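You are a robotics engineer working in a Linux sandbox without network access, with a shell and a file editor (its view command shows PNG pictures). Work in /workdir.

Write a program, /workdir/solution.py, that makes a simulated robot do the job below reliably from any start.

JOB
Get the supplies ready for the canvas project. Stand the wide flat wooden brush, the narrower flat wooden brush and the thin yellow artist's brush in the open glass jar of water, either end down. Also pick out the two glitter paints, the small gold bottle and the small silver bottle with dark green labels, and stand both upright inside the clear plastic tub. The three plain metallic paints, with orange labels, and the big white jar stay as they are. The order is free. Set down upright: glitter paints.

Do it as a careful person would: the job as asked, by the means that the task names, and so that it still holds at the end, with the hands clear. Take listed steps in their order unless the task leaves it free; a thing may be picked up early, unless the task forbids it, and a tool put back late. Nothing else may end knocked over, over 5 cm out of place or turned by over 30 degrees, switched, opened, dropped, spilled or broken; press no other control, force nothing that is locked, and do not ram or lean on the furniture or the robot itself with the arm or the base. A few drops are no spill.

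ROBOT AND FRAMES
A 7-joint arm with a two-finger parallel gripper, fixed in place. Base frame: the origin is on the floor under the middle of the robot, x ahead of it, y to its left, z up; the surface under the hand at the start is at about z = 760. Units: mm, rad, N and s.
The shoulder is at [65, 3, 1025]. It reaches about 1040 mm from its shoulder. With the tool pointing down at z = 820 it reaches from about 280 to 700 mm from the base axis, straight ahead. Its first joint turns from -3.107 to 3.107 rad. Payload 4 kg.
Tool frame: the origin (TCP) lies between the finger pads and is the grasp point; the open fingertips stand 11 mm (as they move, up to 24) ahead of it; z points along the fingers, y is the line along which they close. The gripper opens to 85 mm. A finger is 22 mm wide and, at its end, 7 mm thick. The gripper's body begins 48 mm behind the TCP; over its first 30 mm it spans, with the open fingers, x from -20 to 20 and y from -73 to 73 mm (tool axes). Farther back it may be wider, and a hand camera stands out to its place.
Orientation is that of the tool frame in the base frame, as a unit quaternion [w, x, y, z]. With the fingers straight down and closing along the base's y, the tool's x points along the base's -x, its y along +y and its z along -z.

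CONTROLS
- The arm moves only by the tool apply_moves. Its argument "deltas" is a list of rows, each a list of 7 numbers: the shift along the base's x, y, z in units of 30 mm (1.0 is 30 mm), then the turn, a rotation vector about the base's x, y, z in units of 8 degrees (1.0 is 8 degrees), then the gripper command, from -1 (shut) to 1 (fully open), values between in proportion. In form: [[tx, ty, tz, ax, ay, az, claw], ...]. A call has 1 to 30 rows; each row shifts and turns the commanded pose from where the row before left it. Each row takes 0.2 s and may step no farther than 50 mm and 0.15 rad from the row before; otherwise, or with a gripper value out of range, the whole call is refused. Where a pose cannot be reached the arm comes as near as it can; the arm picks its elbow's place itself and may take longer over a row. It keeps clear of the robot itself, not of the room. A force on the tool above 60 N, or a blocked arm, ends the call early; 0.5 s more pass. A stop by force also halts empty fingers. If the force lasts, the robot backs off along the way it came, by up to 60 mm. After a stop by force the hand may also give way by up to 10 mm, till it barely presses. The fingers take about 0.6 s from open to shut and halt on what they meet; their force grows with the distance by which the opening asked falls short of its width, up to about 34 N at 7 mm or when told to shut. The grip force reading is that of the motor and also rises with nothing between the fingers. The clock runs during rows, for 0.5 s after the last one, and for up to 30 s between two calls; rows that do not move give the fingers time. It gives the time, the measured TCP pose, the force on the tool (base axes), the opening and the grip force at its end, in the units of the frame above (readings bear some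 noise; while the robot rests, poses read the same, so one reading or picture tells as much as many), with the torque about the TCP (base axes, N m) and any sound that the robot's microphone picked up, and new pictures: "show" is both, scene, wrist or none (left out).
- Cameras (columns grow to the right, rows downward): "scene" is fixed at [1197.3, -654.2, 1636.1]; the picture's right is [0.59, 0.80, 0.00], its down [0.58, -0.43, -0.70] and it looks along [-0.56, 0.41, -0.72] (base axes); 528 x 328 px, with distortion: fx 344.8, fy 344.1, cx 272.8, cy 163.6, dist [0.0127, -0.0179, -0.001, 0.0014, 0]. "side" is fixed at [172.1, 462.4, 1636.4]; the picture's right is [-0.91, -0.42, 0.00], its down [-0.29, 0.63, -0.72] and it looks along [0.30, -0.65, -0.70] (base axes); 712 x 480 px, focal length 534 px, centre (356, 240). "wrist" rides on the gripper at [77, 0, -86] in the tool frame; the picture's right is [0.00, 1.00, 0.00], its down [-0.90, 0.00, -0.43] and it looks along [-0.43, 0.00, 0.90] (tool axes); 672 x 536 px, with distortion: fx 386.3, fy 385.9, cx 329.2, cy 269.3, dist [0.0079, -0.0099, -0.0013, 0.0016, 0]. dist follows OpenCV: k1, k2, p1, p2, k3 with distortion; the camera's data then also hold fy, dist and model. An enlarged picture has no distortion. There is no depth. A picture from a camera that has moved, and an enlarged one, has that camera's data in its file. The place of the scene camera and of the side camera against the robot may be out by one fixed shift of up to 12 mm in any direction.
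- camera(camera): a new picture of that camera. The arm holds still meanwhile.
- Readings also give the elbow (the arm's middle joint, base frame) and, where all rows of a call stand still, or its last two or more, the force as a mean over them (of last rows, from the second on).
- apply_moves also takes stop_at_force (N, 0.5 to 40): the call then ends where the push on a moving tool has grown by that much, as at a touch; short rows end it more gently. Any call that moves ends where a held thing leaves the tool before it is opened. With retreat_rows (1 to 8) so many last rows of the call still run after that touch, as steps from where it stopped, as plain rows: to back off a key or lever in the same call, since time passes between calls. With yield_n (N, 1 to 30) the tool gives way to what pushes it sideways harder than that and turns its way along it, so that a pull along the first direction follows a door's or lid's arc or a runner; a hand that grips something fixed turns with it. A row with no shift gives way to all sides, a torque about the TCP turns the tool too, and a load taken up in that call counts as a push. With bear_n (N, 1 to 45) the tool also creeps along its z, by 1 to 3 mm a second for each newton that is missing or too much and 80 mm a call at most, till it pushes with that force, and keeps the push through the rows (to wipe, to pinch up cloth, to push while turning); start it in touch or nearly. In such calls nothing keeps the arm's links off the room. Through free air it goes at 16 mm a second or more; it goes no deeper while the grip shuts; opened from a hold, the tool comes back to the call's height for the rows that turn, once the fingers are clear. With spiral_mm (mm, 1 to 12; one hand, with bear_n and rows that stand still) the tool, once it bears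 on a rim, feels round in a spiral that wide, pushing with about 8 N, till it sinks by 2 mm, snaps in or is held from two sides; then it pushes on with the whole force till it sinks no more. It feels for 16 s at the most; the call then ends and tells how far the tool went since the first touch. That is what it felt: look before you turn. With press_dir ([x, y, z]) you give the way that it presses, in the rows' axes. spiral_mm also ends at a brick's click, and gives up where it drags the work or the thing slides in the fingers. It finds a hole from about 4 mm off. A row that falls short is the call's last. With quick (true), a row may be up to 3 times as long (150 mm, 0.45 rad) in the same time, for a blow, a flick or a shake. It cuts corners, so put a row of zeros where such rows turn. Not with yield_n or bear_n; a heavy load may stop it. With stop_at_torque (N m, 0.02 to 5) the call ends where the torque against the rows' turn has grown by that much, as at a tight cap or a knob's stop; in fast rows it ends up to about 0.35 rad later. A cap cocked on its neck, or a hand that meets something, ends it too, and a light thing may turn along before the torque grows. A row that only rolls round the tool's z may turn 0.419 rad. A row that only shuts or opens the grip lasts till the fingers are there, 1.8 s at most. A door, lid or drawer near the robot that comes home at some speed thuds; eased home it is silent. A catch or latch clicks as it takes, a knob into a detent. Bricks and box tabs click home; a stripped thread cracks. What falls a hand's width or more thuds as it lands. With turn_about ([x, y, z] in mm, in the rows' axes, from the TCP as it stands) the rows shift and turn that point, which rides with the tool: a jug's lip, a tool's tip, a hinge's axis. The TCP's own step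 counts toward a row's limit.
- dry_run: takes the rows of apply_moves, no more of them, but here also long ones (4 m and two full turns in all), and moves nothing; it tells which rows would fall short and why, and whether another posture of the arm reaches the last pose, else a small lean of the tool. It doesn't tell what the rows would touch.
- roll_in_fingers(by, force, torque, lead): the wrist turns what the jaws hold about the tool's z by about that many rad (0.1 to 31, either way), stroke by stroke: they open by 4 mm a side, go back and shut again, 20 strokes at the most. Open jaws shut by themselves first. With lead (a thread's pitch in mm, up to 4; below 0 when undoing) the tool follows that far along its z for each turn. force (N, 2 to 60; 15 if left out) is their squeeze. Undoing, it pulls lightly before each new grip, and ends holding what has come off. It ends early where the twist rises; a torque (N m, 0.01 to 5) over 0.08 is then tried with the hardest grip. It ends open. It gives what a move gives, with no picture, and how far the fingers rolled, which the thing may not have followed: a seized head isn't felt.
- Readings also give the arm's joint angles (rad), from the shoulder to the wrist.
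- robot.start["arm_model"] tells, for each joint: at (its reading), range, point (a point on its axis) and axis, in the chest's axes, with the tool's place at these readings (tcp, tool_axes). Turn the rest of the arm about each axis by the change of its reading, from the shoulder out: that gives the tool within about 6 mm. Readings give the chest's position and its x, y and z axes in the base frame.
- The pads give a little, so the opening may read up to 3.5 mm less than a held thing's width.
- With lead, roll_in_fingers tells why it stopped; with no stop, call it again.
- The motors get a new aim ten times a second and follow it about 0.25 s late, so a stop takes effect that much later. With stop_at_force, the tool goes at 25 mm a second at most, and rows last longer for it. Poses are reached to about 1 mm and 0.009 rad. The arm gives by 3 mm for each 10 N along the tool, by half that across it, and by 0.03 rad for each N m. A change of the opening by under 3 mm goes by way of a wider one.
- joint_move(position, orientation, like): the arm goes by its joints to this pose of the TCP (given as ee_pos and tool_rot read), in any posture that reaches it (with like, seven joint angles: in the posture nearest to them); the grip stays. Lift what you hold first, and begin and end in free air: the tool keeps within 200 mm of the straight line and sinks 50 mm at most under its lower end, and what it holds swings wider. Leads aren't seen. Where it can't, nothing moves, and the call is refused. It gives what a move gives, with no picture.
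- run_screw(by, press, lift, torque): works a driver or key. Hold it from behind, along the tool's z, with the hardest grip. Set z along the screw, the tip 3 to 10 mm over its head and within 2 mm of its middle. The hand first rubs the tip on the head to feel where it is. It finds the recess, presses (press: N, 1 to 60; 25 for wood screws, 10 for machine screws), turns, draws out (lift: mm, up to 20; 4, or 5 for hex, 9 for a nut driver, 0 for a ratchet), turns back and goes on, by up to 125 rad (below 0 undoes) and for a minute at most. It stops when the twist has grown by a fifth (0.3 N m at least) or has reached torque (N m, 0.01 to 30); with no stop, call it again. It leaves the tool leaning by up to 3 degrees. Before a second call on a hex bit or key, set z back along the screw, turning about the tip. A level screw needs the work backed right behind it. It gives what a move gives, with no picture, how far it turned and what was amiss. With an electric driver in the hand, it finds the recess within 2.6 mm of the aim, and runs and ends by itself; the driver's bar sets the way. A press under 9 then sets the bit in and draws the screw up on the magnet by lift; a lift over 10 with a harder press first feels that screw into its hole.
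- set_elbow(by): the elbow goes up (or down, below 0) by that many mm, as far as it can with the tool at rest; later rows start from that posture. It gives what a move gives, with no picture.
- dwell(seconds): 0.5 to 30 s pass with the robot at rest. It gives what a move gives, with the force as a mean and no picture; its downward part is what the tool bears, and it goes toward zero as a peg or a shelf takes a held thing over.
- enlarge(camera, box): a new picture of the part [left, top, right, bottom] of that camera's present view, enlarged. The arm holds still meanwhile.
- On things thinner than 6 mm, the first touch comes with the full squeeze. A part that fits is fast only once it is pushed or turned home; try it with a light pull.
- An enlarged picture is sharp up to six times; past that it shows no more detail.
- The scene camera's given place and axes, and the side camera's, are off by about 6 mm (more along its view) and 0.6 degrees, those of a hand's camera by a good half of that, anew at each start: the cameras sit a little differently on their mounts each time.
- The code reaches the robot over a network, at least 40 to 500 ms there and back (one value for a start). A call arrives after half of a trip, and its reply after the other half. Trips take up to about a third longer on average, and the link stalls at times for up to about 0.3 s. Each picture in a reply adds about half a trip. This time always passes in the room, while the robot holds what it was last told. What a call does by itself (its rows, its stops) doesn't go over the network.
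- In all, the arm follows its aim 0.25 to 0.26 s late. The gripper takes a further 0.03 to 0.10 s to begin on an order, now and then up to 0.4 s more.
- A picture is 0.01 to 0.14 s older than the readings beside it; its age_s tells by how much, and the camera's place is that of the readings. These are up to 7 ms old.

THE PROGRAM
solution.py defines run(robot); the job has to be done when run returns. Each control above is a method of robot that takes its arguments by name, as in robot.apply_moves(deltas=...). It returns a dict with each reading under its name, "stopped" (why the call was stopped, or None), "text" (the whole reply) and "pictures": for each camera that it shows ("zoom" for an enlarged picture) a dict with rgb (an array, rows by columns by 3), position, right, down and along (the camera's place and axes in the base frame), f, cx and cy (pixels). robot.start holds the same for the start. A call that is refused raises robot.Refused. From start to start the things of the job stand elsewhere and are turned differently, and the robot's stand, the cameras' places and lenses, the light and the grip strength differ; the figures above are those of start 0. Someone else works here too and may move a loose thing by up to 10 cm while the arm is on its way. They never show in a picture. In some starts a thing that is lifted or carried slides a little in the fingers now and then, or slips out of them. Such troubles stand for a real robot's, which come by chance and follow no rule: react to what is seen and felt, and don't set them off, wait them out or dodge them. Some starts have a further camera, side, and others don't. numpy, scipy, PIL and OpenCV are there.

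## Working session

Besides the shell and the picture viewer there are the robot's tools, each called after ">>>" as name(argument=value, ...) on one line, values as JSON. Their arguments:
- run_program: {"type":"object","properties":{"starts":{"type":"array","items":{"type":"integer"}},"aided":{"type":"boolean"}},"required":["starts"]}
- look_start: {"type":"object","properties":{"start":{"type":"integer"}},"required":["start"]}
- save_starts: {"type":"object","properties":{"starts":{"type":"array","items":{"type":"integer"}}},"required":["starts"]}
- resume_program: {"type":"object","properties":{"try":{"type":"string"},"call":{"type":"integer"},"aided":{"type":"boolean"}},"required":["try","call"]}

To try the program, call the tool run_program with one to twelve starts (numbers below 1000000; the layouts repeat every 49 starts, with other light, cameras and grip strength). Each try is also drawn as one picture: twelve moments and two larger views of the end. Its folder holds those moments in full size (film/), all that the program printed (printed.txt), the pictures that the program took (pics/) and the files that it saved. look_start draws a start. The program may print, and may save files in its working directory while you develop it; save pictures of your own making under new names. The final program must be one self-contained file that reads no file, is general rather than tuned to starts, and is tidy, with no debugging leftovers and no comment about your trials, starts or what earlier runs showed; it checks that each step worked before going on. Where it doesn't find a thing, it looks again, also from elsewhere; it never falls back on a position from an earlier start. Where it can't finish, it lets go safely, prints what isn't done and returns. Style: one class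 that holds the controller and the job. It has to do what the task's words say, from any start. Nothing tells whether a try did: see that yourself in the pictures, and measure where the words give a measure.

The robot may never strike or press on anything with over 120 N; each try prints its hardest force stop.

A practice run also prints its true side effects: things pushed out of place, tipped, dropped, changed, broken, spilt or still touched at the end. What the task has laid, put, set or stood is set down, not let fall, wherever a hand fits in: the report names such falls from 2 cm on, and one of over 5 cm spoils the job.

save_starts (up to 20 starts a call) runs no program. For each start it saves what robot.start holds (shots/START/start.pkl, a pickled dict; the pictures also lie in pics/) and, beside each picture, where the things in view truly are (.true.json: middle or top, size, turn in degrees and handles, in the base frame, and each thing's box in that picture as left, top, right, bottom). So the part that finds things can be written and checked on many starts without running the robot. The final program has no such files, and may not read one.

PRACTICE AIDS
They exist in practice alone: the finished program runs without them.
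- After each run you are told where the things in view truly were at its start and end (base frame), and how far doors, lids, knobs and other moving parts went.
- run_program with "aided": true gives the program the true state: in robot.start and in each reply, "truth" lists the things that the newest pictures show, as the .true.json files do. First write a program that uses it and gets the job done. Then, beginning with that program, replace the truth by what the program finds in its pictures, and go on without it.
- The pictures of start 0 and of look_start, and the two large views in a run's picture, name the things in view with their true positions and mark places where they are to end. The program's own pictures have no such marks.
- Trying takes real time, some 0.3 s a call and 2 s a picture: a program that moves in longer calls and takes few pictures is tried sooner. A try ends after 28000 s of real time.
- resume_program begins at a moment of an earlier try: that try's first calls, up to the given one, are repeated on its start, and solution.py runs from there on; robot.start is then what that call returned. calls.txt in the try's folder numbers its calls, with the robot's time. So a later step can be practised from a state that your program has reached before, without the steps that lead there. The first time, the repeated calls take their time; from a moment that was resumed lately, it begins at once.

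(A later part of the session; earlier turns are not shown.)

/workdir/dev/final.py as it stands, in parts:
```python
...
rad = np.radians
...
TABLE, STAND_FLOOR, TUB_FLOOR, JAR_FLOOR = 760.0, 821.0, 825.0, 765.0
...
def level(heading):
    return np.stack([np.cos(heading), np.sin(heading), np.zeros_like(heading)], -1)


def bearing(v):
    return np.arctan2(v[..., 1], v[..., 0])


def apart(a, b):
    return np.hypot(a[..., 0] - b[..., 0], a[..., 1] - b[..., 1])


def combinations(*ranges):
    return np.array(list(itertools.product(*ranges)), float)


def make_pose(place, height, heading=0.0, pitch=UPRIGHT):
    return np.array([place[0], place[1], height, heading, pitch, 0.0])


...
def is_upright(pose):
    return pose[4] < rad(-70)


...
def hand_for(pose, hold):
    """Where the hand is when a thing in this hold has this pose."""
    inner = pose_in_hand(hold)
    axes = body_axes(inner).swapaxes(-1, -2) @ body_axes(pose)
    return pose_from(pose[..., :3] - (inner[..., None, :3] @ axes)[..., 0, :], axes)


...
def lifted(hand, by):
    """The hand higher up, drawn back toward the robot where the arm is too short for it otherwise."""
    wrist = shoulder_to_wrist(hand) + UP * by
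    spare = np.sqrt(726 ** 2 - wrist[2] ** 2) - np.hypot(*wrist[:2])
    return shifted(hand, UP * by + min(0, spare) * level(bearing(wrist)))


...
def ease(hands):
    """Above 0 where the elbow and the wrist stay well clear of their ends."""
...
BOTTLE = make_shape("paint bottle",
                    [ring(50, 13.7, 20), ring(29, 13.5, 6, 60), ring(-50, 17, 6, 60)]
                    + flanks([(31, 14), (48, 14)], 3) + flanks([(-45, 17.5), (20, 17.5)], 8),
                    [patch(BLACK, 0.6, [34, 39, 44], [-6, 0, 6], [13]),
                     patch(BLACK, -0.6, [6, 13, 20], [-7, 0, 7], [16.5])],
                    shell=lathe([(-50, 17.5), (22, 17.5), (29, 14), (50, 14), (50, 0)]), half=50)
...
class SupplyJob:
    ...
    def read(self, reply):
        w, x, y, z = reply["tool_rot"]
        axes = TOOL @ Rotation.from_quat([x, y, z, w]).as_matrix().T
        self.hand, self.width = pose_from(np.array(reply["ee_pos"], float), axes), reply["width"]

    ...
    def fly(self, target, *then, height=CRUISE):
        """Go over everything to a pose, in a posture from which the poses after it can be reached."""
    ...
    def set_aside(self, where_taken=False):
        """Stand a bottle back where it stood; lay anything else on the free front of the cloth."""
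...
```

```bash
cd /workdir && sed -n 300,676p dev/final.py
```

```text
def camera_axes(picture):
    return np.array([picture["right"], picture["down"], picture["along"]], float)


def lens_matrix(picture):
    return np.array([[picture["f"], 0, picture["cx"]], [0, picture.get("fy", picture["f"]), picture["cy"]], [0, 0, 1]])


def distortion(picture):
    return np.array(picture.get("dist", np.zeros(5)), float)


def mounted(shot, mount):
    """The camera's place and axes for a picture, corrected by the error of its mount."""
    hand = body_axes(shot["hand"])
    turn = Rotation.from_rotvec(mount[3:] @ hand / 500).as_matrix()
    return shot["position"] + mount[:3] @ hand, camera_axes(shot) @ turn.T


def fit_mount(shots):
    """The error of the camera's mount that makes the rays to common features meet."""
    features = []
    for shot in shots:
        grey = cv2.cvtColor(shot["rgb"], cv2.COLOR_RGB2GRAY)
        beside_fingers = np.full_like(grey, 255)
        beside_fingers[320:, :230] = beside_fingers[320:, 430:] = 0
        keys, looks = cv2.SIFT_create(1500, contrastThreshold=0.02).detectAndCompute(grey, beside_fingers)
        if len(keys) > 10:
            rays = cv2.undistortPoints(np.array([[k.pt] for k in keys]), lens_matrix(shot), distortion(shot))
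            features.append((shot, unit(np.c_[rays[:, 0], np.ones(len(keys))]), looks))
    pairs = []
    for (one, rays, looks), (two, other_rays, other_looks) in itertools.combinations(features, 2):
        sure = [a for a, b in cv2.BFMatcher().knnMatch(looks, other_looks, 2) if a.distance < 0.7 * b.distance]
        pairs.append((one, rays[[m.queryIdx for m in sure]], two, other_rays[[m.trainIdx for m in sure]]))

    def misses(mount):
        pixels = [0.15 * mount]
        for one, rays, two, other_rays in pairs:
            (eye, axes), (other_eye, other_axes) = mounted(one, mount), mounted(two, mount)
            a, b, base = rays @ axes, other_rays @ other_axes, other_eye - eye
            spread = np.hypot(np.linalg.norm(np.cross(a, base), axis=1), np.linalg.norm(np.cross(b, base), axis=1))
            pixels.append(np.cross(a, b) @ base / (spread + 1e-6) * one["f"])
        return np.concatenate(pixels)

    mount = np.zeros(6)
    for scale in (3, 1, 0.4):
        mount = least_squares(misses, mount, loss="cauchy", f_scale=scale).x
    return mount


def cloth_white(rgb):
    pixels = rgb.reshape(-1, 3).astype(np.float32)
    grey = pixels.mean(1)
    cloth = (grey > 0.7 * np.percentile(grey, 97)) & (pixels.max(1) < 253) & (np.ptp(pixels, axis=1) < 0.3 * grey)
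    return np.median(pixels[cloth] if cloth.any() else pixels, 0)


def project(view, points):
    seen = (points - view.eye) @ view.matrix.T
    return seen[..., :2] / np.maximum(seen[..., 2:], 1)


def sample(image, pixels):
    flat = pixels.reshape(-1, 2).astype(np.float32)
    sheet = np.pad(flat, ((0, 1024 - len(flat) % 1024), (0, 0))).reshape(-1, 1024, 2)
    values = cv2.remap(image, sheet, None, cv2.INTER_LINEAR)
    return values.reshape(-1, image.shape[2])[:len(flat)].reshape(*pixels.shape[:-1], image.shape[2])


def ramp(value, low, high):
    return np.clip((value - low) / (high - low), 0, 1)


def speckle(grey, size):
    """What is left of a picture without its smooth parts and its level and upright stripes."""
    for kernel in ((1, 9), (9, 1)):
        grey = grey - cv2.GaussianBlur(grey, kernel, size)
    return grey


def colour_cues(rgb, white):
    """Maps from 0 to 1 of how much each pixel looks like each material. What is washed out may be wood."""
    colour = rgb / white
    red, green, blue = cv2.GaussianBlur(colour, None, 1.0).transpose(2, 0, 1)
    warmth = np.log((green + 0.05) / (blue + 0.05))
    orange = ramp(warmth, 0.45, 0.75) * ramp(red, 0.15, 0.3)
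    lit = ramp(red, 0.15, 0.3) * (1 - orange)
    black = 1 - ramp(np.max([red, green, blue], 0), 0.2, 0.32)
    grain = cv2.medianBlur(np.uint8(np.minimum(3000 * abs(speckle(colour.mean(2), 1.5)), 255)), 7)
    glitter = ramp(grain / (np.percentile(grain, 80) + 1), 0.7, 1.8)
    wood = np.maximum(ramp(warmth, 0.015, 0.055) * lit, 0.9 * ramp(rgb[..., 1], 240, 252))
    return np.dstack([np.ones_like(red), wood, ramp(warmth, 0.12, 0.2) * lit, orange, black, glitter])


def make_view(shot, mount, white):
    """A picture made ready for fitting: undistorted, with the fingers left out."""
    rgb = cv2.undistort(shot["rgb"], lens_matrix(shot), distortion(shot)).astype(np.float32)
    eye, axes = mounted(shot, mount)
    view = SimpleNamespace(rgb=rgb, colour=rgb / white, eye=eye, matrix=lens_matrix(shot) @ axes,
                           focal=shot["f"], edge_maps={}, columns=[])
    seen = np.pad(np.ones(np.subtract(rgb.shape[:2], 6), np.uint8), 3)
    fingers = [shot["hand"][:3] + combinations(*block) * [1, side, 1] @ body_axes(shot["hand"])
               for block in hand_blocks(shot["width"])[:6] for side in (1, -1)]
    for corners in fingers:
        hull = cv2.convexHull(np.int32(project(view, corners).round()))
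        cv2.fillConvexPoly(seen, hull, 0)
        cv2.polylines(seen, [hull], True, 0, 5)
    view.cues = (colour_cues(rgb, white) * seen[..., None]).astype(np.float32)
    return view


def in_sight(view, points):
    """Which points lie behind none of the view's upright columns (place, radius, top)."""
    ray, clear = view.eye - points, np.ones(points.shape[:-1], bool)
    for place, radius, top in view.columns:
        offset = place[:2] - points[..., :2]
        share = (offset * ray[..., :2]).sum(-1) / (ray[..., :2] ** 2).sum(-1)
        share = np.clip(share, 0, (top - points[..., 2]) / ray[..., 2])
        clear &= np.linalg.norm(offset - share[..., None] * ray[..., :2], axis=-1) > radius
    return clear


def probe(view, image, points):
    """What one of the view's maps shows at these points, and zero where they are hidden."""
    values = sample(image, project(view, points))
    return values * in_sight(view, points)[..., None] if view.columns else values


def edge_map(view, blur):
    """Each pixel's edge direction as a double angle, nearly independent of contrast."""
    blur = 0.8 * 1.5 ** max(0, round(np.log(blur / 0.8) / np.log(1.5)))
    if blur not in view.edge_maps:
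        smooth = cv2.GaussianBlur(view.rgb, None, blur)
        slope = (cv2.Sobel(smooth, -1, 1, 0) + 1j * cv2.Sobel(smooth, -1, 0, 1)) * np.float32(blur / 8)
        power = (abs(slope) ** 2).mean(2) + 2.5
        edges = (slope ** 2).mean(2) / np.sqrt(power * cv2.GaussianBlur(power, None, 3 * blur))
        view.edge_maps[blur] = np.dstack([edges.real, edges.imag, np.ones_like(power)]) * view.cues[..., :1]
    return view.edge_maps[blur]


def match(shape, poses, views, blur=0.8):
    """How well the views show the shape at each pose; blur is the tolerance in mm."""
    flat = poses.reshape(-1, 6).astype(np.float32)
    if len(flat) > 4000:
        parts = np.array_split(flat, len(flat) // 2000)
        return np.concatenate([match(shape, part, views, blur) for part in parts]).reshape(poses.shape[:-1])
    axes, origin = body_axes(flat).astype(np.float32), flat[:, None, :3]
    edge = shown = colour = spotted = 0
    for view in views:
        if shape.is_round:
            left = unit(np.cross(view.eye - flat[:, :3], axes[:, 0]) + 1e-6)
            axes = np.stack([axes[:, 0], left, np.cross(axes[:, 0], left)], 1)
        points = origin + shape.edges @ axes
        way = project(view, points + shape.tangents @ axes) - project(view, points)
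        way = way[..., 0] + 1j * way[..., 1]
        way = way ** 2 / (abs(way) ** 2 + 1e-9)
        scale = view.focal / np.median(np.linalg.norm(points[:, 0] - view.eye, axis=1))
        found = probe(view, edge_map(view, blur * scale), points)
        edge = edge - (found[..., 0] * way.real + found[..., 1] * way.imag).mean(1)
        shown = shown + found[..., 2].mean(1)
        cues = probe(view, view.cues, origin + shape.spots @ axes)
        colour = colour + (cues * shape.weights).sum((1, 2))
        spotted = spotted + cues[..., SEEN].mean(1)
    return (edge / np.maximum(shown, 0.7) + colour / np.maximum(spotted, 0.7)).reshape(poses.shape[:-1])


def distinct(a, b, spacing):
    return apart(a, b) > spacing or np.cos(a[3] - b[3]) < 0.9


def climb(shape, views, poses, spread, rounds, blur):
    """Move each pose to the nearest best match. Gives (score, pose) pairs, the best first."""
    rng = np.random.default_rng(0)
    for shrink in np.geomspace(1, 0.08, rounds):
        steps = rng.normal(size=(12 * np.count_nonzero(spread), 6)) * spread * shrink
        steps[0] = 0
        trials = poses[:, None] + steps
        scores = match(shape, trials, views, max(0.7, blur * shrink))
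        poses = trials[np.arange(len(poses)), scores.argmax(1)]
    return sorted(zip(scores.max(1), poses), key=lambda pair: -pair[0])


def locate(shape, views, starts, count=6, spacing=15, spread=(3, 3, 0, 0, 0, 0), rounds=12):
    peaks = []
    for pose in starts[np.argsort(-match(shape, starts, views, 2.2))[:3000]]:
        if len(peaks) < count and all(distinct(pose, peak, spacing) for peak in peaks):
            peaks.append(pose)
    return climb(shape, views, np.array(peaks), np.array(spread), rounds, 2.2)


def locate_lying(shape, views, centre, reach):
    """Search a disc for a thing that lies or leans in one of its usual rests."""
    starts = []
    for height, pitch in shape.rests:
        poses = grid(make_pose(centre, height, 0, rad(pitch)), reach, shape.step)
        for number, (offset, cue) in enumerate(shape.marks):
            if number == 1:
                poses = turned(poses, np.arange(0, 2 * np.pi, 1.75 * shape.step / shape.half))
            points = poses[:, :3] + offset * body_axes(poses)[:, 0]
            cues = sum(probe(view, view.cues, points) for view in views)
            poses = poses[cues[:, cue] > 0.4 * np.maximum(cues[:, SEEN], 1)]
        starts.extend(poses)
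    if not starts:
        return []
    spread = np.array([3, 3, 4, 0.04, 0.06, 0 if shape.is_round else 0.1])
    rough = locate(shape, views, np.array(starts), 10, 10, spread, 16)
    return climb(shape, views, np.array([pose for _, pose in rough[:5]]), spread / 2, 20, 1.0)


def behind(views, white_jar, bottles=()):
    """The views, with what the white jar and these upright bottles hide left out."""
    columns = [(white_jar, 57, white_jar[2] + 132)] + [(pose, 19, pose[2] + 52) for pose in bottles]
    return [changed(view, columns=columns) for view in views]


def locate_bottles(views, stand, tub, white_jar):
    """The five paints, as far as they stand upright on the stand or in the tub."""
    starts = grid(stand, 160, 4)
    starts[:, 2] = np.where(apart(starts, tub) < 55, TUB_FLOOR, STAND_FLOOR) + BOTTLE.half + 1
    bottles = []
    for _, pose in locate(BOTTLE, views, starts[apart(starts, white_jar) > 62], 12, 20):
        side_views = [view for view in views if apart(view.eye, pose) > 45]
        if match(BOTTLE, pose, side_views) > 0.6 and all(apart(pose, other) > 31 for other in bottles):
            bottles.append(pose)
    return bottles[:5]


def underside(bottle):
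    return bottle[..., 2] - 50 * abs(np.sin(bottle[..., 4])) - 17.5 * np.cos(bottle[..., 4])


def settle(bottle, views, floor):
    """Refit a fallen bottle so that it rests on the floor, or on something just above it."""
    shifts, fits = np.arange(-9, 10, 3), []
    starts = bottle + combinations(shifts, shifts, [0], [-0.12, 0, 0.12], rad(np.arange(-24, 25, 6)), [0])
    for lift in (1, 6, 13):
        starts[:, 2] += floor + lift - underside(starts)
        best = starts[np.argsort(-match(FALLEN, starts, views, 1.5))[:3]]
        score, pose = climb(FALLEN, views, best, np.array([1.5, 1.5, 0.5, 0.04, 0.02, 0]), 14, 1.0)[0]
        fits.append((score - 0.006 * lift, pose))
    return max(fits, key=lambda fit: fit[0])


def read_label(bottle, views):
    """How much an upright bottle sparkles, and how much green and orange label it shows."""
    heights, along = np.arange(19, -44, -0.75), body_axes(bottle)[0]
    angles = rad(np.linspace(-60, 60, 48))[:, None]
    sparkle, green_area, orange_area = 1e-3, 0, 0
    for view in views:
        side = unit(np.cross(along, view.eye - bottle[:3]))
        wall = 17.3 * (np.cos(angles) * np.cross(side, along) + np.sin(angles) * side)
        points = bottle[:3] + wall + heights[:, None, None] * along
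        clear = probe(view, view.cues, points)[..., SEEN] > 0.9
        wall = sample(view.colour, project(view, points))
        red, green, blue = np.log(cv2.GaussianBlur(wall, None, 1) + 0.03).transpose(2, 0, 1)
        orange_area = max(orange_area, (clear & (red - 1.5 * green + 0.5 * blue > 0.16) & (red > -1.4)).mean())
        green_area = max(green_area, (clear & (green - red > 0.14) & (green - blue > -0.05) & (green < -0.5)).mean())
        grain = speckle(np.log(wall.mean(2) + 0.05), 2)
        grain = abs(grain[clear & (heights > 0)[:, None]])
        if grain.size:
            sparkle = max(sparkle, np.median(grain) * min(1, grain.size / 1100) ** 0.4)
    return sparkle, ramp(green_area, 0.005, 0.03), ramp(orange_area, 0.005, 0.025)


# ---------------------------------------------------------------- grasps

def best_grasp(poses, holds, demerits, openings, grip, obstacles, missed=(), floor=None):
    """The reachable grasp with the most room, unlike those that missed.

    Without a floor, the fingertips may meet what lies below.
    """
    hands = hand_for(poses, holds)
    usable = ease(hands) > -0.1
    if floor is not None:
        usable &= lowest_point(hands, openings[-1]) > floor - 4
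    demerits = demerits - 4 * np.minimum(ease(hands), ease(shifted(hands, UP * 110))).clip(max=0)
    for hand in missed:
        alike = abs(body_axes(hands) - body_axes(hand)).max((1, 2)) < 0.15
        demerits = demerits + 3 * (alike & (np.linalg.norm((hands - hand)[:, :3], axis=1) < 8))
    if not usable.any():
        return SimpleNamespace(room=-np.inf, merit=-np.inf)
    hands, holds, demerits = hands[usable], holds[usable], demerits[usable]
    ways_out = np.tile(UP, (len(hands), 1)) if is_upright(poses[0]) else body_axes(hands)[:, 2]
    options = []
    for narrowing, opening in enumerate(openings):
        room = clearance(hands, opening, obstacles)
        if not is_upright(poses[0]):
            room = np.minimum(room, clearance(hands + np.pad(35 * ways_out, ((0, 0), (0, 3))), opening, obstacles))
        if floor is not None:
            room = np.minimum(room, 2 * (lowest_point(hands, opening) - floor))
        merit = np.minimum(room, 3) + 0.4 * np.minimum(room, 8) - demerits - 1.5 * narrowing
        i = merit.argmax()
        options.append(SimpleNamespace(hand=hands[i], hold=holds[i].copy(), way_out=ways_out[i], opening=opening,
                                       grip=grip, room=room[i], merit=merit[i], slant=np.zeros(3)))
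    return max(options, key=lambda option: option.merit)


def brush_grasp(shape, pose, obstacles, missed=()):
    """By the edges of the handle, so far up that the fingers stay outside the jar."""
    slides = np.array([0, -5, 5, 10])
    holds = combinations(shape.half / 2 + slides, [rad(6)], [finger_tip(shape.grip) - 11])
    return best_grasp(np.tile(pose, (len(holds), 1)), holds, 0.1 * abs(slides), shape.openings, shape.grip,
                      obstacles, missed)


def brush_press(pose, obstacles):
    """The shut fingertips on a brush's handle, to draw it aside."""
    holds = combinations([35, 20, 50, 65, 0, -20], [rad(6)], [finger_tip(0) + 4])
    return best_grasp(np.tile(pose, (len(holds), 1)), holds, 0.05 * abs(holds[:, 0] - 35), [0], 0,
                      obstacles[obstacles[:, 2] > pose[2] + 40])


def bottle_grasp(pose, obstacles, missed=()):
    """An upright bottle by its cap, from above and from the robot's side."""
    turn, offset, lean, ahead = combinations(rad(np.arange(-70, 71, 5)), [39, 42], rad(np.arange(20, 71, 5)), [13, 17]).T
    poses = pose + (bearing(pose) - pose[3] + turn)[:, None] * np.eye(6)[5]
    demerits = abs(turn) + 1.5 * abs(lean - rad(60)) + 0.3 * (offset - 39) + 0.3 * (ahead - 13)
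    return best_grasp(poses, np.c_[offset, lean, ahead], demerits, (38, 35), 29, obstacles, missed)


def fits_tub(offset, lean):
    """Whether a bottle held so can be stood in the tub."""
    return (lean > rad(15)) & (offset + 40 * lean > 38)


def gap_round(bottle, obstacles):
    spine = bottle[:3] + np.arange(-40, 41, 10)[:, None] * body_axes(bottle)[0]
    return np.linalg.norm(obstacles[:, None] - spine, axis=-1).min(initial=50) - 17.5


def slant_of_lift(pose, grasp, obstacles):
    """The level shift that keeps a lying bottle, as it is lifted, clear of what overhangs it."""
    def room(slant):
        steps = [slant * min(1, rise / 50) + UP * rise for rise in (20, 35, 50, 65)]
        hands = np.array([shifted(grasp.hand, step) for step in steps])
        gaps = [gap_round(shifted(pose, step), obstacles) for step in steps]
        return min(5, *gaps, *clearance(hands, grasp.grip, obstacles))

    return max((reach * level(heading) for reach in (0, 15, 30) for heading in rad(np.arange(0, 360, 45))), key=room)


def fallen_grasp(pose, obstacles, missed=()):
    """A lying bottle by its cap or its body, if possible so that it can go straight into the tub.

    With the hand turned the other way round, the bottle counts as pointing to its foot.
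    """
    options = []
    for offsets, openings, grip in (([39], (40, 35), 29), ([-36, -24, -12, 0, 12], (46, 41), 35)):
        for sign, facing, leans in ((1, pose, np.arange(-70, 71, 10)), (-1, end_for_end(pose), np.arange(-70, 1, 10))):
            bank, offset, lean, ahead = combinations(rad(np.arange(-40, 41, 8)), np.multiply(sign, offsets),
                                                     rad(leans), [15, 19]).T
            demerits = (2 * abs(bank) + 0.5 * abs(lean - rad(40)) + 0.01 * abs(offset) + 0.3 * (ahead - 15)
                        + 3 * ~fits_tub(offset, lean))
            options.append(best_grasp(facing + bank[:, None] * np.eye(6)[5], np.c_[offset, lean, ahead], demerits,
                                      openings, grip, obstacles, missed, underside(pose)))
    grasp = max(options, key=lambda option: option.merit)
    return grasp if grasp.room < 0 else changed(grasp, slant=slant_of_lift(pose, grasp, obstacles))


def astride(pose, obstacles):
    """Both fingertips on the back of a lying bottle, to slide it along."""
    bank, offset, lean = combinations(rad(np.arange(-24, 25, 8)), [-35, -15, 5], rad(np.arange(-70, 71, 10))).T
    poses = pose + bank[:, None] * np.eye(6)[5]
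    poses[:, :3] += (12.7 + 11 * abs(np.sin(lean)))[:, None] * body_axes(poses)[:, 2]
    return best_grasp(poses, np.c_[offset, lean, 0 * lean + finger_tip(24)],
                      4 * abs(bank) + abs(lean) + 0.05 * abs(offset + 15), [24], 24, obstacles, (), underside(pose))


def slide_for_room(pose, obstacles):
    """The free shift of a lying bottle that leaves the most room to grasp it."""
    least = min(gap_round(pose, obstacles), 0) - 2.5
    shifts = [reach * level(heading) for reach in (15, 30, 45) for heading in rad(np.arange(0, 360, 30))]
    free = [shift for shift in shifts
            if all(gap_round(shifted(pose, shift * third / 3), obstacles) > least for third in (1, 2, 3))]
    return max(free, key=lambda shift: fallen_grasp(shifted(pose, shift), obstacles).merit, default=None)
```

```bash
cd /workdir && sed -n 676,1202p dev/final.py
```

```text
class SupplyJob:
    """The controller and the job. A step that goes wrong raises RuntimeError and is tried afresh."""

    def __init__(self, robot):
        self.robot = robot
        self.read(robot.start)
        self.aim, self.opening = self.hand, 85.0
        self.mount, self.white = np.zeros(6), np.full(3, 200, np.float32)
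        self.stand = self.jar = self.cloth = self.jar_heading = None
        self.held = self.let_go_at = self.doubted = None
        self.glitter_bar, self.spots_in_tub, self.missed = -4.4, [], []

    # ------------------------------------------------------------ moving

    def read(self, reply):
        w, x, y, z = reply["tool_rot"]
        axes = TOOL @ Rotation.from_quat([x, y, z, w]).as_matrix().T
        self.hand, self.width = pose_from(np.array(reply["ee_pos"], float), axes), reply["width"]

    def rows(self, targets, step):
        rows, last = [], self.aim
        for target in targets:
            shift = (target - last)[:3]
            turn = Rotation.from_matrix(body_axes(target).T @ body_axes(last)).as_rotvec()
            count = int(max(np.linalg.norm(shift), 320 * np.linalg.norm(turn)) / step) + 1
            rows += [np.r_[shift / count / 30, turn / count / rad(8), self.opening / 42.5 - 1].tolist()] * count
            last = target
        return rows

    def can_go(self, *targets):
        return "would fall short" not in self.robot.dry_run(deltas=self.rows(targets, 120)[:30])

    def check_held(self):
        if self.held and self.width < 2.5:
            name, self.held, self.let_go_at = self.held.shape.name, None, self.hand
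            raise RuntimeError(f"the {name} slipped out of the fingers")

    def move(self, targets, step, **options):
        """Go straight from target to target. Gives why the arm ended short of the last, or None."""
        rows = self.rows(targets, step)
        for first in range(0, len(rows), 30):
            reply = self.robot.apply_moves(deltas=rows[first:first + 30], **options)
            self.read(reply)
            halt = reply["stopped"] or next((key for key in reply if key.startswith("out of reach")), None)
            if halt:
                break
        self.aim = self.hand if halt else targets[-1]
        self.check_held()
        return halt

    def go(self, *targets, step=35):
        halt = self.move(targets, step)
        if halt:
            raise RuntimeError(f"a move ended early ({halt})")

    def touch(self, *targets, step=3, force=2):
        """Go on until the hand, or what it holds, meets something. Tells whether it did."""
        halt = self.move(targets, step, stop_at_force=force)
        if halt and halt.startswith("out of reach"):
            raise RuntimeError("a place is out of reach")
        return bool(halt)

    def grip(self, opening):
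        self.opening = float(opening)
        self.move([self.aim] * 2, 35)

    def swing(self, target):
        """Go by the joints to a posture with the elbow up and the wrist far from its ends, if there is a way."""
        side, turn = bearing(target[:3] - SHOULDER), wrist_turn(target)
        like = [side, 0.2, 0, 1.3, 0, 1.3, turn] if turn > -2.3 else [side - 0.3, 0.3, 0.4, 1.5, -0.2, 1.3, -2.6]
        x, y, z, w = Rotation.from_matrix((TOOL @ body_axes(target)).T).as_quat().tolist()
        try:
            reply = self.robot.joint_move(position=target[:3].tolist(), orientation=[w, x, y, z],
                                          like=[float(angle) for angle in like])
        except self.robot.Refused:
            return
        self.read(reply)
        self.aim = self.hand if reply["stopped"] else target
        self.check_held()
        if reply["stopped"]:
            raise RuntimeError(f"a move ended early ({reply['stopped']})")

    def arc_to(self, target):
        """Poses that lead round the robot, and turn the wrist the way that it can go."""
        ends = [np.r_[bearing(p), np.hypot(*p[:2]), p[2], wrist_turn(p), p[4:]] for p in (self.aim, target)]
        return [np.r_[radius * level(side)[:2], z, side + turn, pitch, bank]
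                for side, radius, z, turn, pitch, bank in np.linspace(*ends, 5)[1:]]

    def rise(self, height):
        for _ in range(2):
            if self.aim[2] >= height - 1 or not self.move([raised(self.aim, height)], 35):
                break
        if self.hand[2] < min(height, 1020) - 10:
            raise RuntimeError("the hand can't rise clear")

    def fly(self, target, *then, height=CRUISE):
        """Go over everything to a pose, in a posture from which the poses after it can be reached."""
        for attempt in range(3):
            by_joints = attempt > 0 or not self.held
            height = CRUISE if by_joints else height
            self.rise(height)
            if attempt == 2:
                for pose in (self.aim, target):
                    self.move(self.arc_to(drawn_in(pose)), 35)
            if by_joints:
                self.swing(raised(target, height))
            way = self.arc_to(raised(target, height))
            if self.can_go(*way, target, *then):
                return self.go(*way, target)
        raise RuntimeError("a place is out of reach")

    def approach(self, target):
        if self.touch(target, step=8, force=6):
            self.go(lifted(self.aim, 40), step=10)
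            raise RuntimeError("something is in the hand's way")

    def pick(self, shape, pose, grasp, allowed_short):
        """Close in along the grasp's way, shut the fingers and check what they hold."""
        near = lifted(shifted(grasp.hand, 30 * grasp.way_out), 0)
        self.missed.append(grasp.hand)
        self.approach(near)
        if self.touch(grasp.hand, force=3):
            self.go(shifted(self.aim, grasp.way_out), step=3)
        short = max(0, (self.hand - grasp.hand)[:3] @ grasp.way_out)
        if short < allowed_short:
            self.grip(0)
            if abs(self.width - grasp.grip) < 4:
                hold = grasp.hold + short * np.eye(3)[0 if is_upright(pose) else 2]
                self.held = SimpleNamespace(shape=shape, hold=hold, origin=pose, taken_at=self.aim)
                self.go(lifted(shifted(self.aim, grasp.slant), 50), step=15)
                return self.missed.clear()
            self.grip(grasp.opening)
        self.go(near, step=10)
        raise RuntimeError(f"the fingers missed the {shape.name}")

    def drag(self, fingers, way_out, shift):
        """Press the fingertips lightly on a thing, draw it along and lift them off."""
        self.grip(fingers.opening)
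        self.fly(lifted(shifted(fingers.hand, 60 * way_out), 0), fingers.hand)
        self.approach(shifted(fingers.hand, 14 * way_out))
        if self.touch(shifted(fingers.hand, -6 * way_out), step=2):
            self.move([shifted(self.aim, shift)], 2, bear_n=3, press_dir=(-way_out).tolist())
        self.go(lifted(shifted(self.aim, 70 * way_out), 0))

    def release(self, way_out, margin):
        self.held, self.let_go_at = None, self.hand
        self.grip(self.width + margin)
        self.go(lifted(shifted(self.aim, 70 * way_out), 0), step=15)

    def set_aside(self, where_taken=False):
        """Stand a bottle back where it stood; lay anything else on the free front of the cloth."""
        is_bottle, hand = self.held.shape is BOTTLE, self.held.taken_at
        if not (where_taken or is_upright(self.held.origin)):
            front = bearing(self.cloth)
            poses = np.array([make_pose(self.cloth - 125 * level(front) + side * level(front + np.pi / 2),
                                        TABLE + (20 if is_bottle else 6), front + turn, 0)
                              for side, turn in combinations([0, -90, 90], rad([-90, -60, -120]))])
            hands = hand_for(poses, self.held.hold)
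            hand = hands[np.argmax(apart(poses, self.jar).clip(max=230) + 500 * ease(hands).clip(max=0.1))]
        self.fly(lifted(hand, 110), hand)
        if not self.touch(lifted(hand, 30), step=8, force=4):
            self.touch(shifted(hand, UP * -12))
        self.release(UP, 10 if is_bottle else 24)

    # ------------------------------------------------------------ seeing

    def snap(self):
        self.move([self.aim] * 2, 35)
        return dict(self.robot.camera(camera="wrist")["pictures"]["wrist"], hand=self.hand, width=self.width)

    def zoom(self, shot, target, half):
        view = self.view(shot)
        centre = project(view, target)
        reach = np.array([1, 0.75]) * half * view.focal / np.linalg.norm(target - view.eye)
        box = np.clip(np.r_[centre - reach, centre + reach], 0, shot["rgb"].shape[1::-1] * 2)
        picture = self.robot.enlarge(camera="wrist", box=box.astype(int).tolist())["pictures"]["zoom"]
        return dict(picture, hand=self.hand, width=self.width)

    def view(self, shot):
        return make_view(shot, self.mount, self.white)

    def look(self, target, back, side, height, turn=0.0, then=()):
        """Take a picture of the target from a place behind and beside it, or as near to that as is easy."""
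        heading = bearing(target) + turn
        for shift in (0, -40, 40, -80, 80, -130, 130, -190, 190, -260):
            eye = (target * [1, 1, 0] + UP * height + shift * level(bearing(target))
                   - back * level(heading) + side * level(heading + np.pi / 2))
            pitch = np.arctan2(height - target[2], (target - eye) @ level(heading)) - LENS_TILT - np.pi / 2
            hand = make_pose(eye, height, heading, pitch)
            hand = shifted(hand, -LENS @ body_axes(hand))
            if min(ease(hand), ease(raised(hand, CRUISE))) > 0:
                break
        if not self.held and self.opening < 85:
            self.rise(CRUISE)
            self.grip(85)
        self.fly(hand, *then, height=1040)
        return self.snap()

    def scan(self, *shapes):
        """Sweep the table until the stand or the jar, or both, are seen. Gives their poses and the pictures."""
        shots = []
        for sides in ([0, -40, -80], [40, 80, -120], [-20, -60, 20]):
            shots += [self.look(590 * level(rad(side)) + UP * TABLE, 140, 0, 1340) for side in sides]
            views, found = [self.view(shot) for shot in shots], []
            for shape in shapes:
                height, nearest, farthest = (STAND_FLOOR, 600, 1100) if shape is STAND else (TABLE, 220, 820)
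                starts = grid(make_pose([0, 0], height), farthest, 7)
                starts = starts[(np.hypot(starts[:, 0], starts[:, 1]) > nearest) & (starts[:, 0] > -150)]
                found.append(locate(shape, views, starts, 10)[0])
            if all(score > 0.5 for score, _ in found):
                return [pose for _, pose in found], shots
        raise RuntimeError(" or ".join(f"the {shape.name}" for shape in shapes) + " can't be seen")

    def confirm(self, shape, pose, least_score):
        """See from close by that a thing hasn't moved, unless it was found at this very place twice over."""
        spread = (1.5, 1.5, 0, 0.01, 0, 0)
        score, seen = locate(shape, [self.view(self.snap())], grid(pose, 4, 2), 2, 3, spread)[0]
        if score > least_score:
            return seen
        if self.doubted is not None and apart(self.doubted, pose) < 4:
            return pose
        self.doubted = pose
        raise RuntimeError(f"the {shape.name} is no longer where it was")

    def look_round_stand(self, zoomed=False):
        middle, shots, close_ups = self.stand[:3] + UP * 40, [], []
        for back, height, turn in ((205, 1130, 0.72), (85, 1170, 0), (205, 1130, -0.72)):
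            shots.append(self.look(middle, back, 0, height, turn))
            if zoomed:
                close_ups.append(self.zoom(shots[-1], middle + UP * 10, 185))
        return shots, close_ups

    def look_down(self, place):
        return [self.look(place[:3] * [1, 1, 0] + UP * 780, 15, side, 1115) for side in (80, -80)]

    def survey(self):
        """Find the stand and the jar, and learn how the camera sits and what white looks like."""
        (self.stand, self.jar), shots = self.scan(STAND, JAR)
        self.cloth = self.stand[:3] * [1, 1, 0] - 235 * level(bearing(self.stand)) + UP * 780
        shots = sorted(shots, key=lambda shot: apart(shot["hand"], self.cloth))[:2]
        shots += self.look_round_stand()[0] + [self.look(self.cloth, -130, 0, 1100, -np.pi)]
        shots += self.look_down(self.cloth)
        self.mount, self.white = fit_mount(shots), cloth_white(shots[-1]["rgb"])
        return True

    # ------------------------------------------------------------ brushes

    def search(self, place):
        """The brushes that lie about a place, or lean on the stand, by name."""
        views = [self.view(shot) for shot in self.look_down(place)]
        fits = [(score, pose, shape) for shape in BRUSHES for score, pose in locate_lying(shape, views, place, 210)]
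        found = {}
        for score, pose, shape in sorted(fits, key=lambda fit: -fit[0]):
            rests = pose[2] + shape.half * abs(np.sin(pose[4])) < TABLE + 50 or apart(pose, self.stand) < 290
            if (score > 1.25 and rests and shape.name not in found and apart(pose, self.jar) > 50
                    and all(distinct(pose, other, 14) for _, other in found.values())):
                found[shape.name] = shape, np.r_[pose[:5], pose[5] * (pose[2] > TABLE + 14)]
        return found

    def find_brush(self, shape):
        """Look where the hand last let go, on the cloth, and all along the way to the jar."""
        places = [] if self.let_go_at is None else [self.let_go_at[:3]]
        places += [*np.linspace(self.cloth, self.jar[:3], 4), self.stand[:3]]
        searched = []
        for place in places:
            if all(apart(place, other) > 90 for other in searched):
                searched.append(place)
                found = self.search(place)
                if shape.name in found and apart(found[shape.name][1], place) > 110:
                    found = self.search(found[shape.name][1])
                if shape.name in found:
                    return found
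        return {}

    def drag_aside(self, shape, pose, obstacles):
        """Make room for the fingers: press on the handle and draw it to the freer side."""
        left = level(pose[3] + np.pi / 2)
        way = max((left, -left), key=lambda w: brush_grasp(shape, shifted(pose, 18 * w), obstacles).room)
        fingers = brush_press(shifted(pose, 2 * way), obstacles)
        if fingers.room < 0:
            raise RuntimeError(f"the fingers have no room at the {shape.name}")
        self.drag(fingers, fingers.way_out, 26 * way)

    def pick_brush(self, shape, pose, grasp):
        above = shifted(grasp.hand, 60 * grasp.way_out + UP * 40)
        self.grip(grasp.opening)
        self.fly(above, grasp.hand, lifted(grasp.hand, 110))
        seen, left = self.confirm(shape, pose, 1.1), level(pose[3] + np.pi / 2)
        grasp.hand = shifted(grasp.hand, left * ((seen - pose)[:3] @ left) / 2)
        self.pick(shape, pose, grasp, 13)

    def refit_hold(self, view):
        """See how far the brush has slid or turned in the fingers."""
        changes = combinations(np.arange(-15, 41, 1.5), rad(np.arange(-12, 61, 2)), [0, 4, 8])
        holds = self.held.hold + changes
        axes = body_axes(self.hand)
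        in_hand = changed(view, eye=axes @ (view.eye - self.hand[:3]), matrix=view.matrix @ axes.T)
        scores = np.max([match(self.held.shape, shifted(pose_in_hand(holds), [0, side, 0]), [in_hand], 0.5)
                         for side in (-1, 0, 1)], 0)
        best = np.argmax(scores - abs(changes) @ [0.008, 1.2, 0.015])
        if scores[best] < 0.6 or not rad(-8) < holds[best, 1] < rad(65):
            raise RuntimeError(f"the {self.held.shape.name} sits badly in the fingers")
        self.held.hold = holds[best]

    def over_jar(self, heading, offset, height):
        """The hand's pose with the brush's foot at this offset from the jar's axis, leaning away from the hand."""
        pose = make_pose(self.jar[:3] + offset * level(heading), height, heading, rad(-76))
        return hand_for(shifted(pose, self.held.shape.half * body_axes(pose)[0]), self.held.hold)

    def sight_jar(self):
        """With the brush in hand, choose the side to come from and find the jar anew. Gives the heading."""
        for side, height in ((85, 1175), (-85, 1175), (120, 1290), (85, 1175), (-85, 1175), (85, 1175)):
            turns = rad(np.arange(-100, 1, 5))
            headings = bearing(self.jar) + turns
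            merit = np.min([[ease(self.over_jar(h, 0, z)) for h in headings] for z in (JAR_FLOOR, 905)], 0)
            if self.jar_heading is not None:
                merit = np.minimum(merit, 0.15) - 0.1 * abs(headings - self.jar_heading)
            best = merit.argmax()
            way_in = [self.over_jar(headings[best], 0, z) for z in (905, JAR_FLOOR - 10)]
            view = self.view(self.look(self.jar[:3] + UP * 60, 32, side, height, turns[best], way_in))
            self.refit_hold(view)
            score, jar = locate(JAR, [view], grid(self.jar, 140, 4))[0]
            if score > 0.45:
                moved, self.jar = apart(jar, self.jar), jar
                if moved < 25:
                    return headings[best]
            elif height > 1200:
                (self.jar,), _ = self.scan(JAR)
        raise RuntimeError("the water jar can't be made out")

    def put_in_jar(self):
        for entry in (-5, -14, 5):
            heading, seat = self.sight_jar(), -self.held.shape.seat
            self.go(self.over_jar(heading, entry - 50, 905), self.over_jar(heading, entry, 905))
            self.refit_hold(self.view(self.snap()))
            hover, bottom = self.over_jar(heading, entry, 905), self.over_jar(heading, seat, JAR_FLOOR)
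            self.go(hover, step=10)
            if not self.touch(self.over_jar(heading, entry, 850), shifted(bottom, UP * 25), step=8):
                self.touch(shifted(bottom, UP * -15))
            if self.hand[2] < bottom[2] + 45:
                self.jar_heading = heading
                return self.release(body_axes(self.hand)[2], 14)
            self.go(raised(self.aim, hover[2] + 10), step=15)
        raise RuntimeError(f"the {self.held.shape.name} doesn't go into the jar")

    def stand_brush(self, shape):
        """One step toward having this brush in the jar. Tells whether it is there."""
        found = self.find_brush(shape)
        if not found:
            if self.let_go_at is not None and apart(self.let_go_at, self.jar) < 45:
                return True
            raise RuntimeError(f"the {shape.name} can't be seen")
        _, pose = found.pop(shape.name)
        obstacles = surfaces([*found.values(), (JAR, self.jar), (STAND, self.stand)])
        grasp = brush_grasp(shape, pose, obstacles, self.missed)
        if grasp.room < 0.5:
            self.drag_aside(shape, pose, obstacles)
            return False
        self.pick_brush(shape, pose, grasp)
        self.put_in_jar()
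        return shape.name not in self.search(self.jar)

    # ------------------------------------------------------------ glitter paints

    def read_stand(self):
        """The tub, the white jar and the upright bottles, each with how much it looks like glitter."""
        shots, close_ups = self.look_round_stand(zoomed=True)
        views, close_ups = [self.view(shot) for shot in shots], [self.view(shot) for shot in close_ups]
        starts = grid(self.stand, 140, 4)
        fits = [locate(STAND, views, starts)[0], locate(TUB, views, starts)[0],
                locate(WHITE_JAR, views, turned(starts, rad([0, 30, 60])), spread=(3, 3, 0, 0.2, 0, 0))[0]]
        if min(score for score, _ in fits) < 0.5:
            (self.stand,), _ = self.scan(STAND)
            raise RuntimeError("the stand, the tub or the white jar can't be made out")
        self.stand, tub, white_jar = (pose for _, pose in fits)
        bottles, rated = locate_bottles(views, self.stand, tub, white_jar), []
        for pose in bottles:
            others = [other for other in bottles if other is not pose]
            sparkle, green, orange = read_label(pose, behind(close_ups, white_jar, others))
            rated.append(SimpleNamespace(pose=pose, glitter=np.log(sparkle) + 0.5 * green - 0.8 * orange))
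        rated.sort(key=lambda bottle: -bottle.glitter)
        if len(rated) == 5:
            self.glitter_bar = (rated[1].glitter + rated[2].glitter) / 2
        return tub, white_jar, rated, views

    def find_fallen(self, stand_views, white_jar, upright):
        """Look for a fallen glitter paint where the hand last let go, then on the stand, then round it."""
        def views_at(place):
            return behind([self.view(shot) for shot in self.look_down(place)], white_jar, upright)

        places = [] if self.let_go_at is None else [self.let_go_at[:3]]
        places += [self.stand[:3] + reach * level(bearing(self.stand) + rad(turn))
                   for reach, turn in ((0, 0), (250, 180), (280, 100), (280, -100), (430, 180))]
        for place in places:
            views = behind(stand_views, white_jar, upright) + views_at(place)
            for _, pose in locate_lying(FALLEN, views, place, 230):
                if match(FALLEN_OUTLINE, pose, views) > 0.33 and all(apart(pose, other) > 28 for other in upright):
                    if apart(pose, place) > 60:
                        views = views[:-2] + views_at(pose)
                    score, pose = settle(pose, views, STAND_FLOOR if apart(pose, self.stand) < 175 else TABLE)
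                    if score > 0.8 and match(FALLEN_OUTLINE, pose, views) > 0.36:
                        return [pose]
                    break
        return []

    def pick_bottle(self, pose, grasp):
        above = lifted(shifted(grasp.hand, 30 * grasp.way_out), 50)
        self.grip(grasp.opening)
        self.fly(above, grasp.hand, lifted(grasp.hand, 110))
        self.confirm(CAP if is_upright(pose) else FALLEN, pose, 0.6)
        self.pick(BOTTLE, pose, grasp, min(7, 48.5 - grasp.hold[0]) if is_upright(pose) else 4)

    def slide_bottle(self, pose, obstacles):
        fingers, shift = astride(pose, obstacles), slide_for_room(pose, obstacles)
        if fingers.room < -1 or shift is None:
            raise RuntimeError("the fingers have no room at the fallen glitter paint")
        self.drag(fingers, UP, shift)

    def place_in_tub(self, tub, inside, obstacles):
        """The pose for the held bottle that leaves the most room, the first one at the far side."""
        radius, angle, turn = combinations([22, 29], rad(np.arange(0, 360, 20)), rad(np.arange(-40, 41, 20))).T
        poses = np.array([make_pose(tub[:3] + r * level(bearing(tub) + a), TUB_FLOOR + BOTTLE.half, bearing(tub) + t)
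                          for r, a, t in zip(radius, angle, turn)])
        hands = hand_for(poses, self.held.hold)
        gap = np.min([apart(poses, other) - 35 for other in inside] + [radius * 0 + 8], 0)
        room = np.minimum(gap, clearance(hands, self.width + 10, obstacles))
        room[ease(shifted(hands, UP * 90)) < 0] = -np.inf
        best = np.argmax(room + np.cos(angle) * (-1 if inside else 1) - abs(turn) - 0.3 * radius)
        if room[best] < 1:
            raise RuntimeError("there is no room in the tub")
        return poses[best]

    def put_in_tub(self, tub, inside, obstacles):
        pose = self.place_in_tub(tub, inside, obstacles)
        hand, origin = hand_for(pose, self.held.hold), self.held.origin
        way = np.linspace(origin[:3], pose[:3], 30)
        beneath = obstacles[apart(obstacles[:, None], way).min(1) < 28, 2]
        lift = beneath.max(initial=TUB_FLOOR + 28) + 22 - TUB_FLOOR
        self.fly(shifted(hand, UP * lift), hand, height=hand[2] + lift if is_upright(origin) else CRUISE)
        score, seen = locate(TUB, [self.view(self.snap())], grid(tub, 130, 4))[0]
        if score > 0.6 and apart(seen, tub) > 10:
            raise RuntimeError("the tub has moved")
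        if not self.touch(shifted(hand, UP * 22), step=8, force=3):
            self.touch(shifted(hand, UP * -12))
        if self.hand[2] > hand[2] + 25:
            raise RuntimeError("the glitter paint doesn't go down into the tub")
        self.spots_in_tub.append(pose - tub)
        self.release(UP, 10)

    def stand_glitter(self):
        """One step toward having both glitter paints set down upright in the tub. Tells whether they are."""
        tub, white_jar, bottles, views = self.read_stand()
        glitter = [bottle.pose for bottle in bottles[:2] if bottle.glitter > self.glitter_bar]
        known = [bottle.pose for bottle in bottles]
        if len(glitter) < 2:
            fallen = self.find_fallen(views, white_jar, known)
            glitter, known = glitter + fallen, known + fallen
        loose = [pose for pose in glitter
                 if pose[4] > rad(-84) or all(apart(pose - tub, spot) > 16 for spot in self.spots_in_tub)]
        if len(glitter) == 2 and not loose:
            return True
        choices = []
        for pose in [pose for pose in loose if apart(pose, tub) < 40] or loose:
            things = [(BOTTLE, other) for other in known if other is not pose]
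            obstacles = surfaces(things + [(STAND, self.stand), (TUB, tub), (WHITE_JAR, white_jar), (JAR, self.jar)])
            plan = bottle_grasp if is_upright(pose) else fallen_grasp
            choices.append((plan(pose, obstacles[apart(obstacles, pose) < 260], self.missed), pose, obstacles))
        if not choices:
            raise RuntimeError("a glitter paint can't be seen")
        grasp, pose, obstacles = max(choices, key=lambda choice: choice[0].merit)
        if grasp.room < 0 and not is_upright(pose):
            self.slide_bottle(pose, obstacles[apart(obstacles, pose) < 260])
            return False
        if grasp.room < -2:
            raise RuntimeError("the fingers have no room at the glitter paint")
        self.pick_bottle(pose, grasp)
        inside = [other for other in known if other is not pose and apart(other, tub) < 50]
        if fits_tub(*grasp.hold[:2]):
            self.put_in_tub(tub, inside, obstacles)
        else:
            self.set_aside()
        return False

    # ------------------------------------------------------------ the job

    def get_clear(self):
        """Put down what the hand holds and lift the hand out of the way."""
        for attempt in range(3):
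            try:
                if self.held:
                    self.set_aside(where_taken=attempt > 0)
                return self.rise(CRUISE)
            except (RuntimeError, self.robot.Refused) as trouble:
                print(f"While getting clear: {trouble}")
        return None

    def persist(self, tries, step, *arguments):
        """Repeat a step until it reports success, but not once it keeps failing in the same way."""
        self.let_go_at, troubles = None, []
        for _ in range(tries):
            try:
                if step(*arguments):
                    return True
                troubles = []
            except (RuntimeError, self.robot.Refused) as trouble:
                print(f"Setback: {trouble}")
                self.get_clear()
                troubles.append(str(trouble))
                if troubles[-4:].count(troubles[-1]) == 4:
                    break
        return False

    def run(self):
        if not self.persist(2, self.survey):
            print("Not done: the stand and the water jar weren't both found, so nothing was moved.")
            return
        undone = [f"the {shape.name} is not in the jar" for shape in BRUSHES
                  if not self.persist(8, self.stand_brush, shape)]
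        if not self.persist(14, self.stand_glitter):
            undone.append("the glitter paints are not both upright in the tub")
        self.get_clear()
        print("Not done: " + "; ".join(undone) + "." if undone else "Done.")


def run(robot):
    SupplyJob(robot).run()
```

```bash
cd /workdir && python - <<'E'
s=open('dev/final.py').read()
old=s[s.index('    def set_aside'):s.index('        self.fly(lifted(hand, 110), hand)')]
new='''    def set_aside(self, where_taken=False):
        """Stand a bottle back where it stood; lay anything else on the bare table in front of the cloth."""
        is_bottle, hand = self.held.shape is BOTTLE, self.held.taken_at
        if not (where_taken or is_upright(self.held.origin)):
            front = bearing(self.cloth)
            ways = combinations([0, 90, -90, 180, -180, 270, -270], rad([-90, -60, -120]))
            poses = np.array([make_pose(self.cloth - 235 * level(front) + side * level(front + np.pi / 2),
                                        TABLE + (18 if is_bottle else 4), front + turn, 0) for side, turn in ways])
            hands = hand_for(poses, self.held.hold)
            hand = hands[np.argmax(apart(poses, self.jar).clip(max=280) + 500 * ease(hands).clip(max=0.1))]
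'''
s=s.replace(old,new)
s=s.replace("for reach, turn in ((0, 0), (250, 180), (280, 100), (280, -100), (430, 180))]","for reach, turn in ((0, 0), (250, 180), (280, 100), (280, -100), (490, 160), (490, -160))]")
open('dev/final.py','w').write(s)
E
cat dev/patch.py; cat dev/mk.sh; cat x2.py dev/x2.py 2>/dev/null; cat dev/lg.sh; awk 'length>120{print FILENAME": "FNR": "length}' dev/final.py
```

```text
# ---- dev only
import pickle, time, traceback
_shots=[]; _t0=time.time()
def _log(*a):
    with open('log.txt','a') as f: print(*a,file=f)
np.set_printoptions(suppress=True)
def _p(p): return '%s %s'%(np.round(p[:3],1),np.round(np.degrees(p[3:])).astype(int))
def _wrap(name,after=None,before=None):
    orig=getattr(SupplyJob,name)
    def f(self,*a,**k):
        if before: before(self,*a,**k)
        r=orig(self,*a,**k)
        if after: after(self,r,*a,**k)
        return r
    setattr(SupplyJob,name,f)
_truth={}
def _rd(self,r,reply):
    self._last=reply
_wrap('read',_rd)
def _mv(self,r,targets,step=None,**k):
    t=targets[-1] if isinstance(targets,(list,tuple)) else targets; L=self._last
    _log('   mv' if step else '   jm',_p(t),'err',np.round((self.hand-t)[:3],1),'q',np.round(L['joint angles'],1),'w',L['width'],'g',L['grip_force'],'t',L['clock'],k or '',(r or '')[:50])
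_wrap('move',_mv); _wrap('swing',_mv)
_wrap('can_go',lambda self,r,*a: r or _log('   DRY FAIL',_p(a[-1])))
def _sn(self,r,*a):
    c=dict(r); c['png']=cv2.imencode('.png',c.pop('rgb'))[1]; c['mount']=self.mount; c['white']=self.white; c['T']=dict(_truth); _shots.append(c); _log('   shot',len(_shots)-1)
_wrap('snap',_sn); _wrap('zoom',_sn)
_wrap('survey',lambda s,r:_log('SURVEY',_p(s.stand),_p(s.jar),s.mount.round(1),s.white))
_wrap('search',lambda s,r,pl:_log('SEARCH',pl[:2].round(),{k:_p(v[1]) for k,v in r.items()}))
_wrap('refit_hold',lambda s,r,v:_log('HOLD',s.held.hold[0].round(1),np.degrees(s.held.hold[1]).round(),s.held.hold[2].round(1)))
_wrap('read_stand',lambda s,r:_log('STAND tub',r[0][:2].round(1),'wj',r[1][:2].round(1),'bar %.2f'%s.glitter_bar,*['%s %.2f'%(b.pose[:2].round(),b.glitter) for b in r[2]]))
_wrap('pick',None,lambda s,sh,p,g,a:_log('PICK',sh.name,_p(p),'room %.1f'%g.room,'open',g.opening,'hold',g.hold.round(2),'hand',_p(g.hand)))
_wrap('drag',None,lambda s,f,w,sh:_log('DRAG',_p(f.hand),f.opening,'room %.1f'%f.room,f.hold.round(1),sh.round()))
_wrap('find_fallen',lambda s,r,*a:_log('FALLEN',*map(_p,r)))
_settle=settle
def settle(p,v,f):
    r=_settle(p,v,f); _log('  settle',_p(p),'->','%.2f %.2f'%(r[0],match(FALLEN_OUTLINE,r[1],v)),_p(r[1])); return r
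for _n in ('put_in_jar','put_in_tub','set_aside','get_clear','release'): _wrap(_n,None,lambda s,*a,_n=_n,**k:_log(_n.upper(),'real %.0f'%(time.time()-_t0)))
_locate,_lying,_label,_print=locate,locate_lying,read_label,print
def locate(shape,views,starts,*a,**k):
    r=_locate(shape,views,starts,*a,**k)
    if len(a)<4 or a[0]<5: _log('  locate',shape.name,_p(r[0][1]),[round(float(s),2) for s,_ in r[:7]])
    return r
def locate_lying(shape,*a):
    r=_lying(shape,*a); _log('  lying',shape.name,*['%.2f %s;'%(s,_p(p)) for s,p in r[:3 if shape is FALLEN else 1]]); return r
def read_label(*a):
    r=_label(*a); _log('   label',a[0][:2].round(),np.round(r,3)); return r
def print(*a,**k):
    if 'file' not in k: _log('PRINT',*a)
    _print(*a,**k)
def run(robot):
    _jm=robot.joint_move
    def jm(**k):
        try: return _jm(**k)
        except robot.Refused as e: _log('   JM REFUSED',np.round(k['position']),np.round(k['like'],2),str(e)[:40]); raise
    try: robot.joint_move=jm
    except Exception: pass
    job=SupplyJob(robot); _am=robot.apply_moves; _cam=robot.camera; rng=np.random.default_rng(); st={'held':None,'left':0}
    def cam(**k):
        if time.time()-_t0>CAP_S: _log('REAL TIME CAP'); raise KeyboardInterrupt
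        r=_cam(**k)
        for t in r.get('truth') or []: _truth[t['name']]=t
        return r
    def am(deltas,**k):
        if job.held is not st['held']:
            st['held']=job.held; st['left']=-1
            if job.held and DROPS.get(job.held.shape.name,0)>0 and rng.random()<DROP_P:
                DROPS[job.held.shape.name]-=1; st['left']=rng.uniform(*DROP_AT[job.held.shape is BOTTLE])
        if st['left']>0 and job.held:
            deltas=[list(d) for d in deltas]
            for i,d in enumerate(deltas):
                st['left']-=30*np.linalg.norm(d[:3])
                if st['left']<=0:
                    deltas=(deltas+[[0]*6+[-1]]*3)[:30]
                    for e in deltas[i:i+3]: e[6]=(job.width+8)/42.5-1
                    deltas+=[[0]*6+[-1]]*min(3,30-len(deltas)); _log('DROP INJECTED row',i); break
        return _am(deltas=deltas,**k)
    robot.apply_moves=am; robot.camera=cam
    if SKIP: job.stand_brush=lambda shape:True
    if SKIP_PAINT: job.stand_glitter=lambda:True
    try: job.run()
    except KeyboardInterrupt: pass
    except Exception: _log(traceback.format_exc()); raise
    finally: pickle.dump(_shots,open('shots.pkl','wb')); _log('END real %.0f'%(time.time()-_t0))
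CAP_S=4500; DROPS={}; DROP_P=0.8; DROP_AT={True:(30,230),False:(20,900)}; SKIP=SKIP_PAINT=False
#!/bin/bash
cd /workdir/dev; cat final.py patch.py $@ > ../solution.py; python3 -c "import sys; sys.path.insert(0,'/workdir'); import solution" 
DROPS={'paint bottle':2}; DROP_P=0.9; DROP_AT={True:(75,130),False:(20,1000)}; SKIP=True; CAP_S=3600
#!/bin/bash
# short log
grep -v "^   [a-zJ]\|locate stand\|locate white\|locate paint\|GET_CLEAR\|SURVEY\|^  lying .* brush\|locate tub\|locate bottle cap\|^PUT_IN\|^RELEASE" /workdir/runs/$1*/log.txt | sed 's/\[  *0 -90  *0\]//g; s/  */ /g; s/ brush//g; s/paint bottle/bottle/g; s/\[ /[/g; s/\. /,/g' | cut -c1-${2:-170}
dev/final.py: 260: 121
dev/final.py: 291: 125
dev/final.py: 614: 121
```

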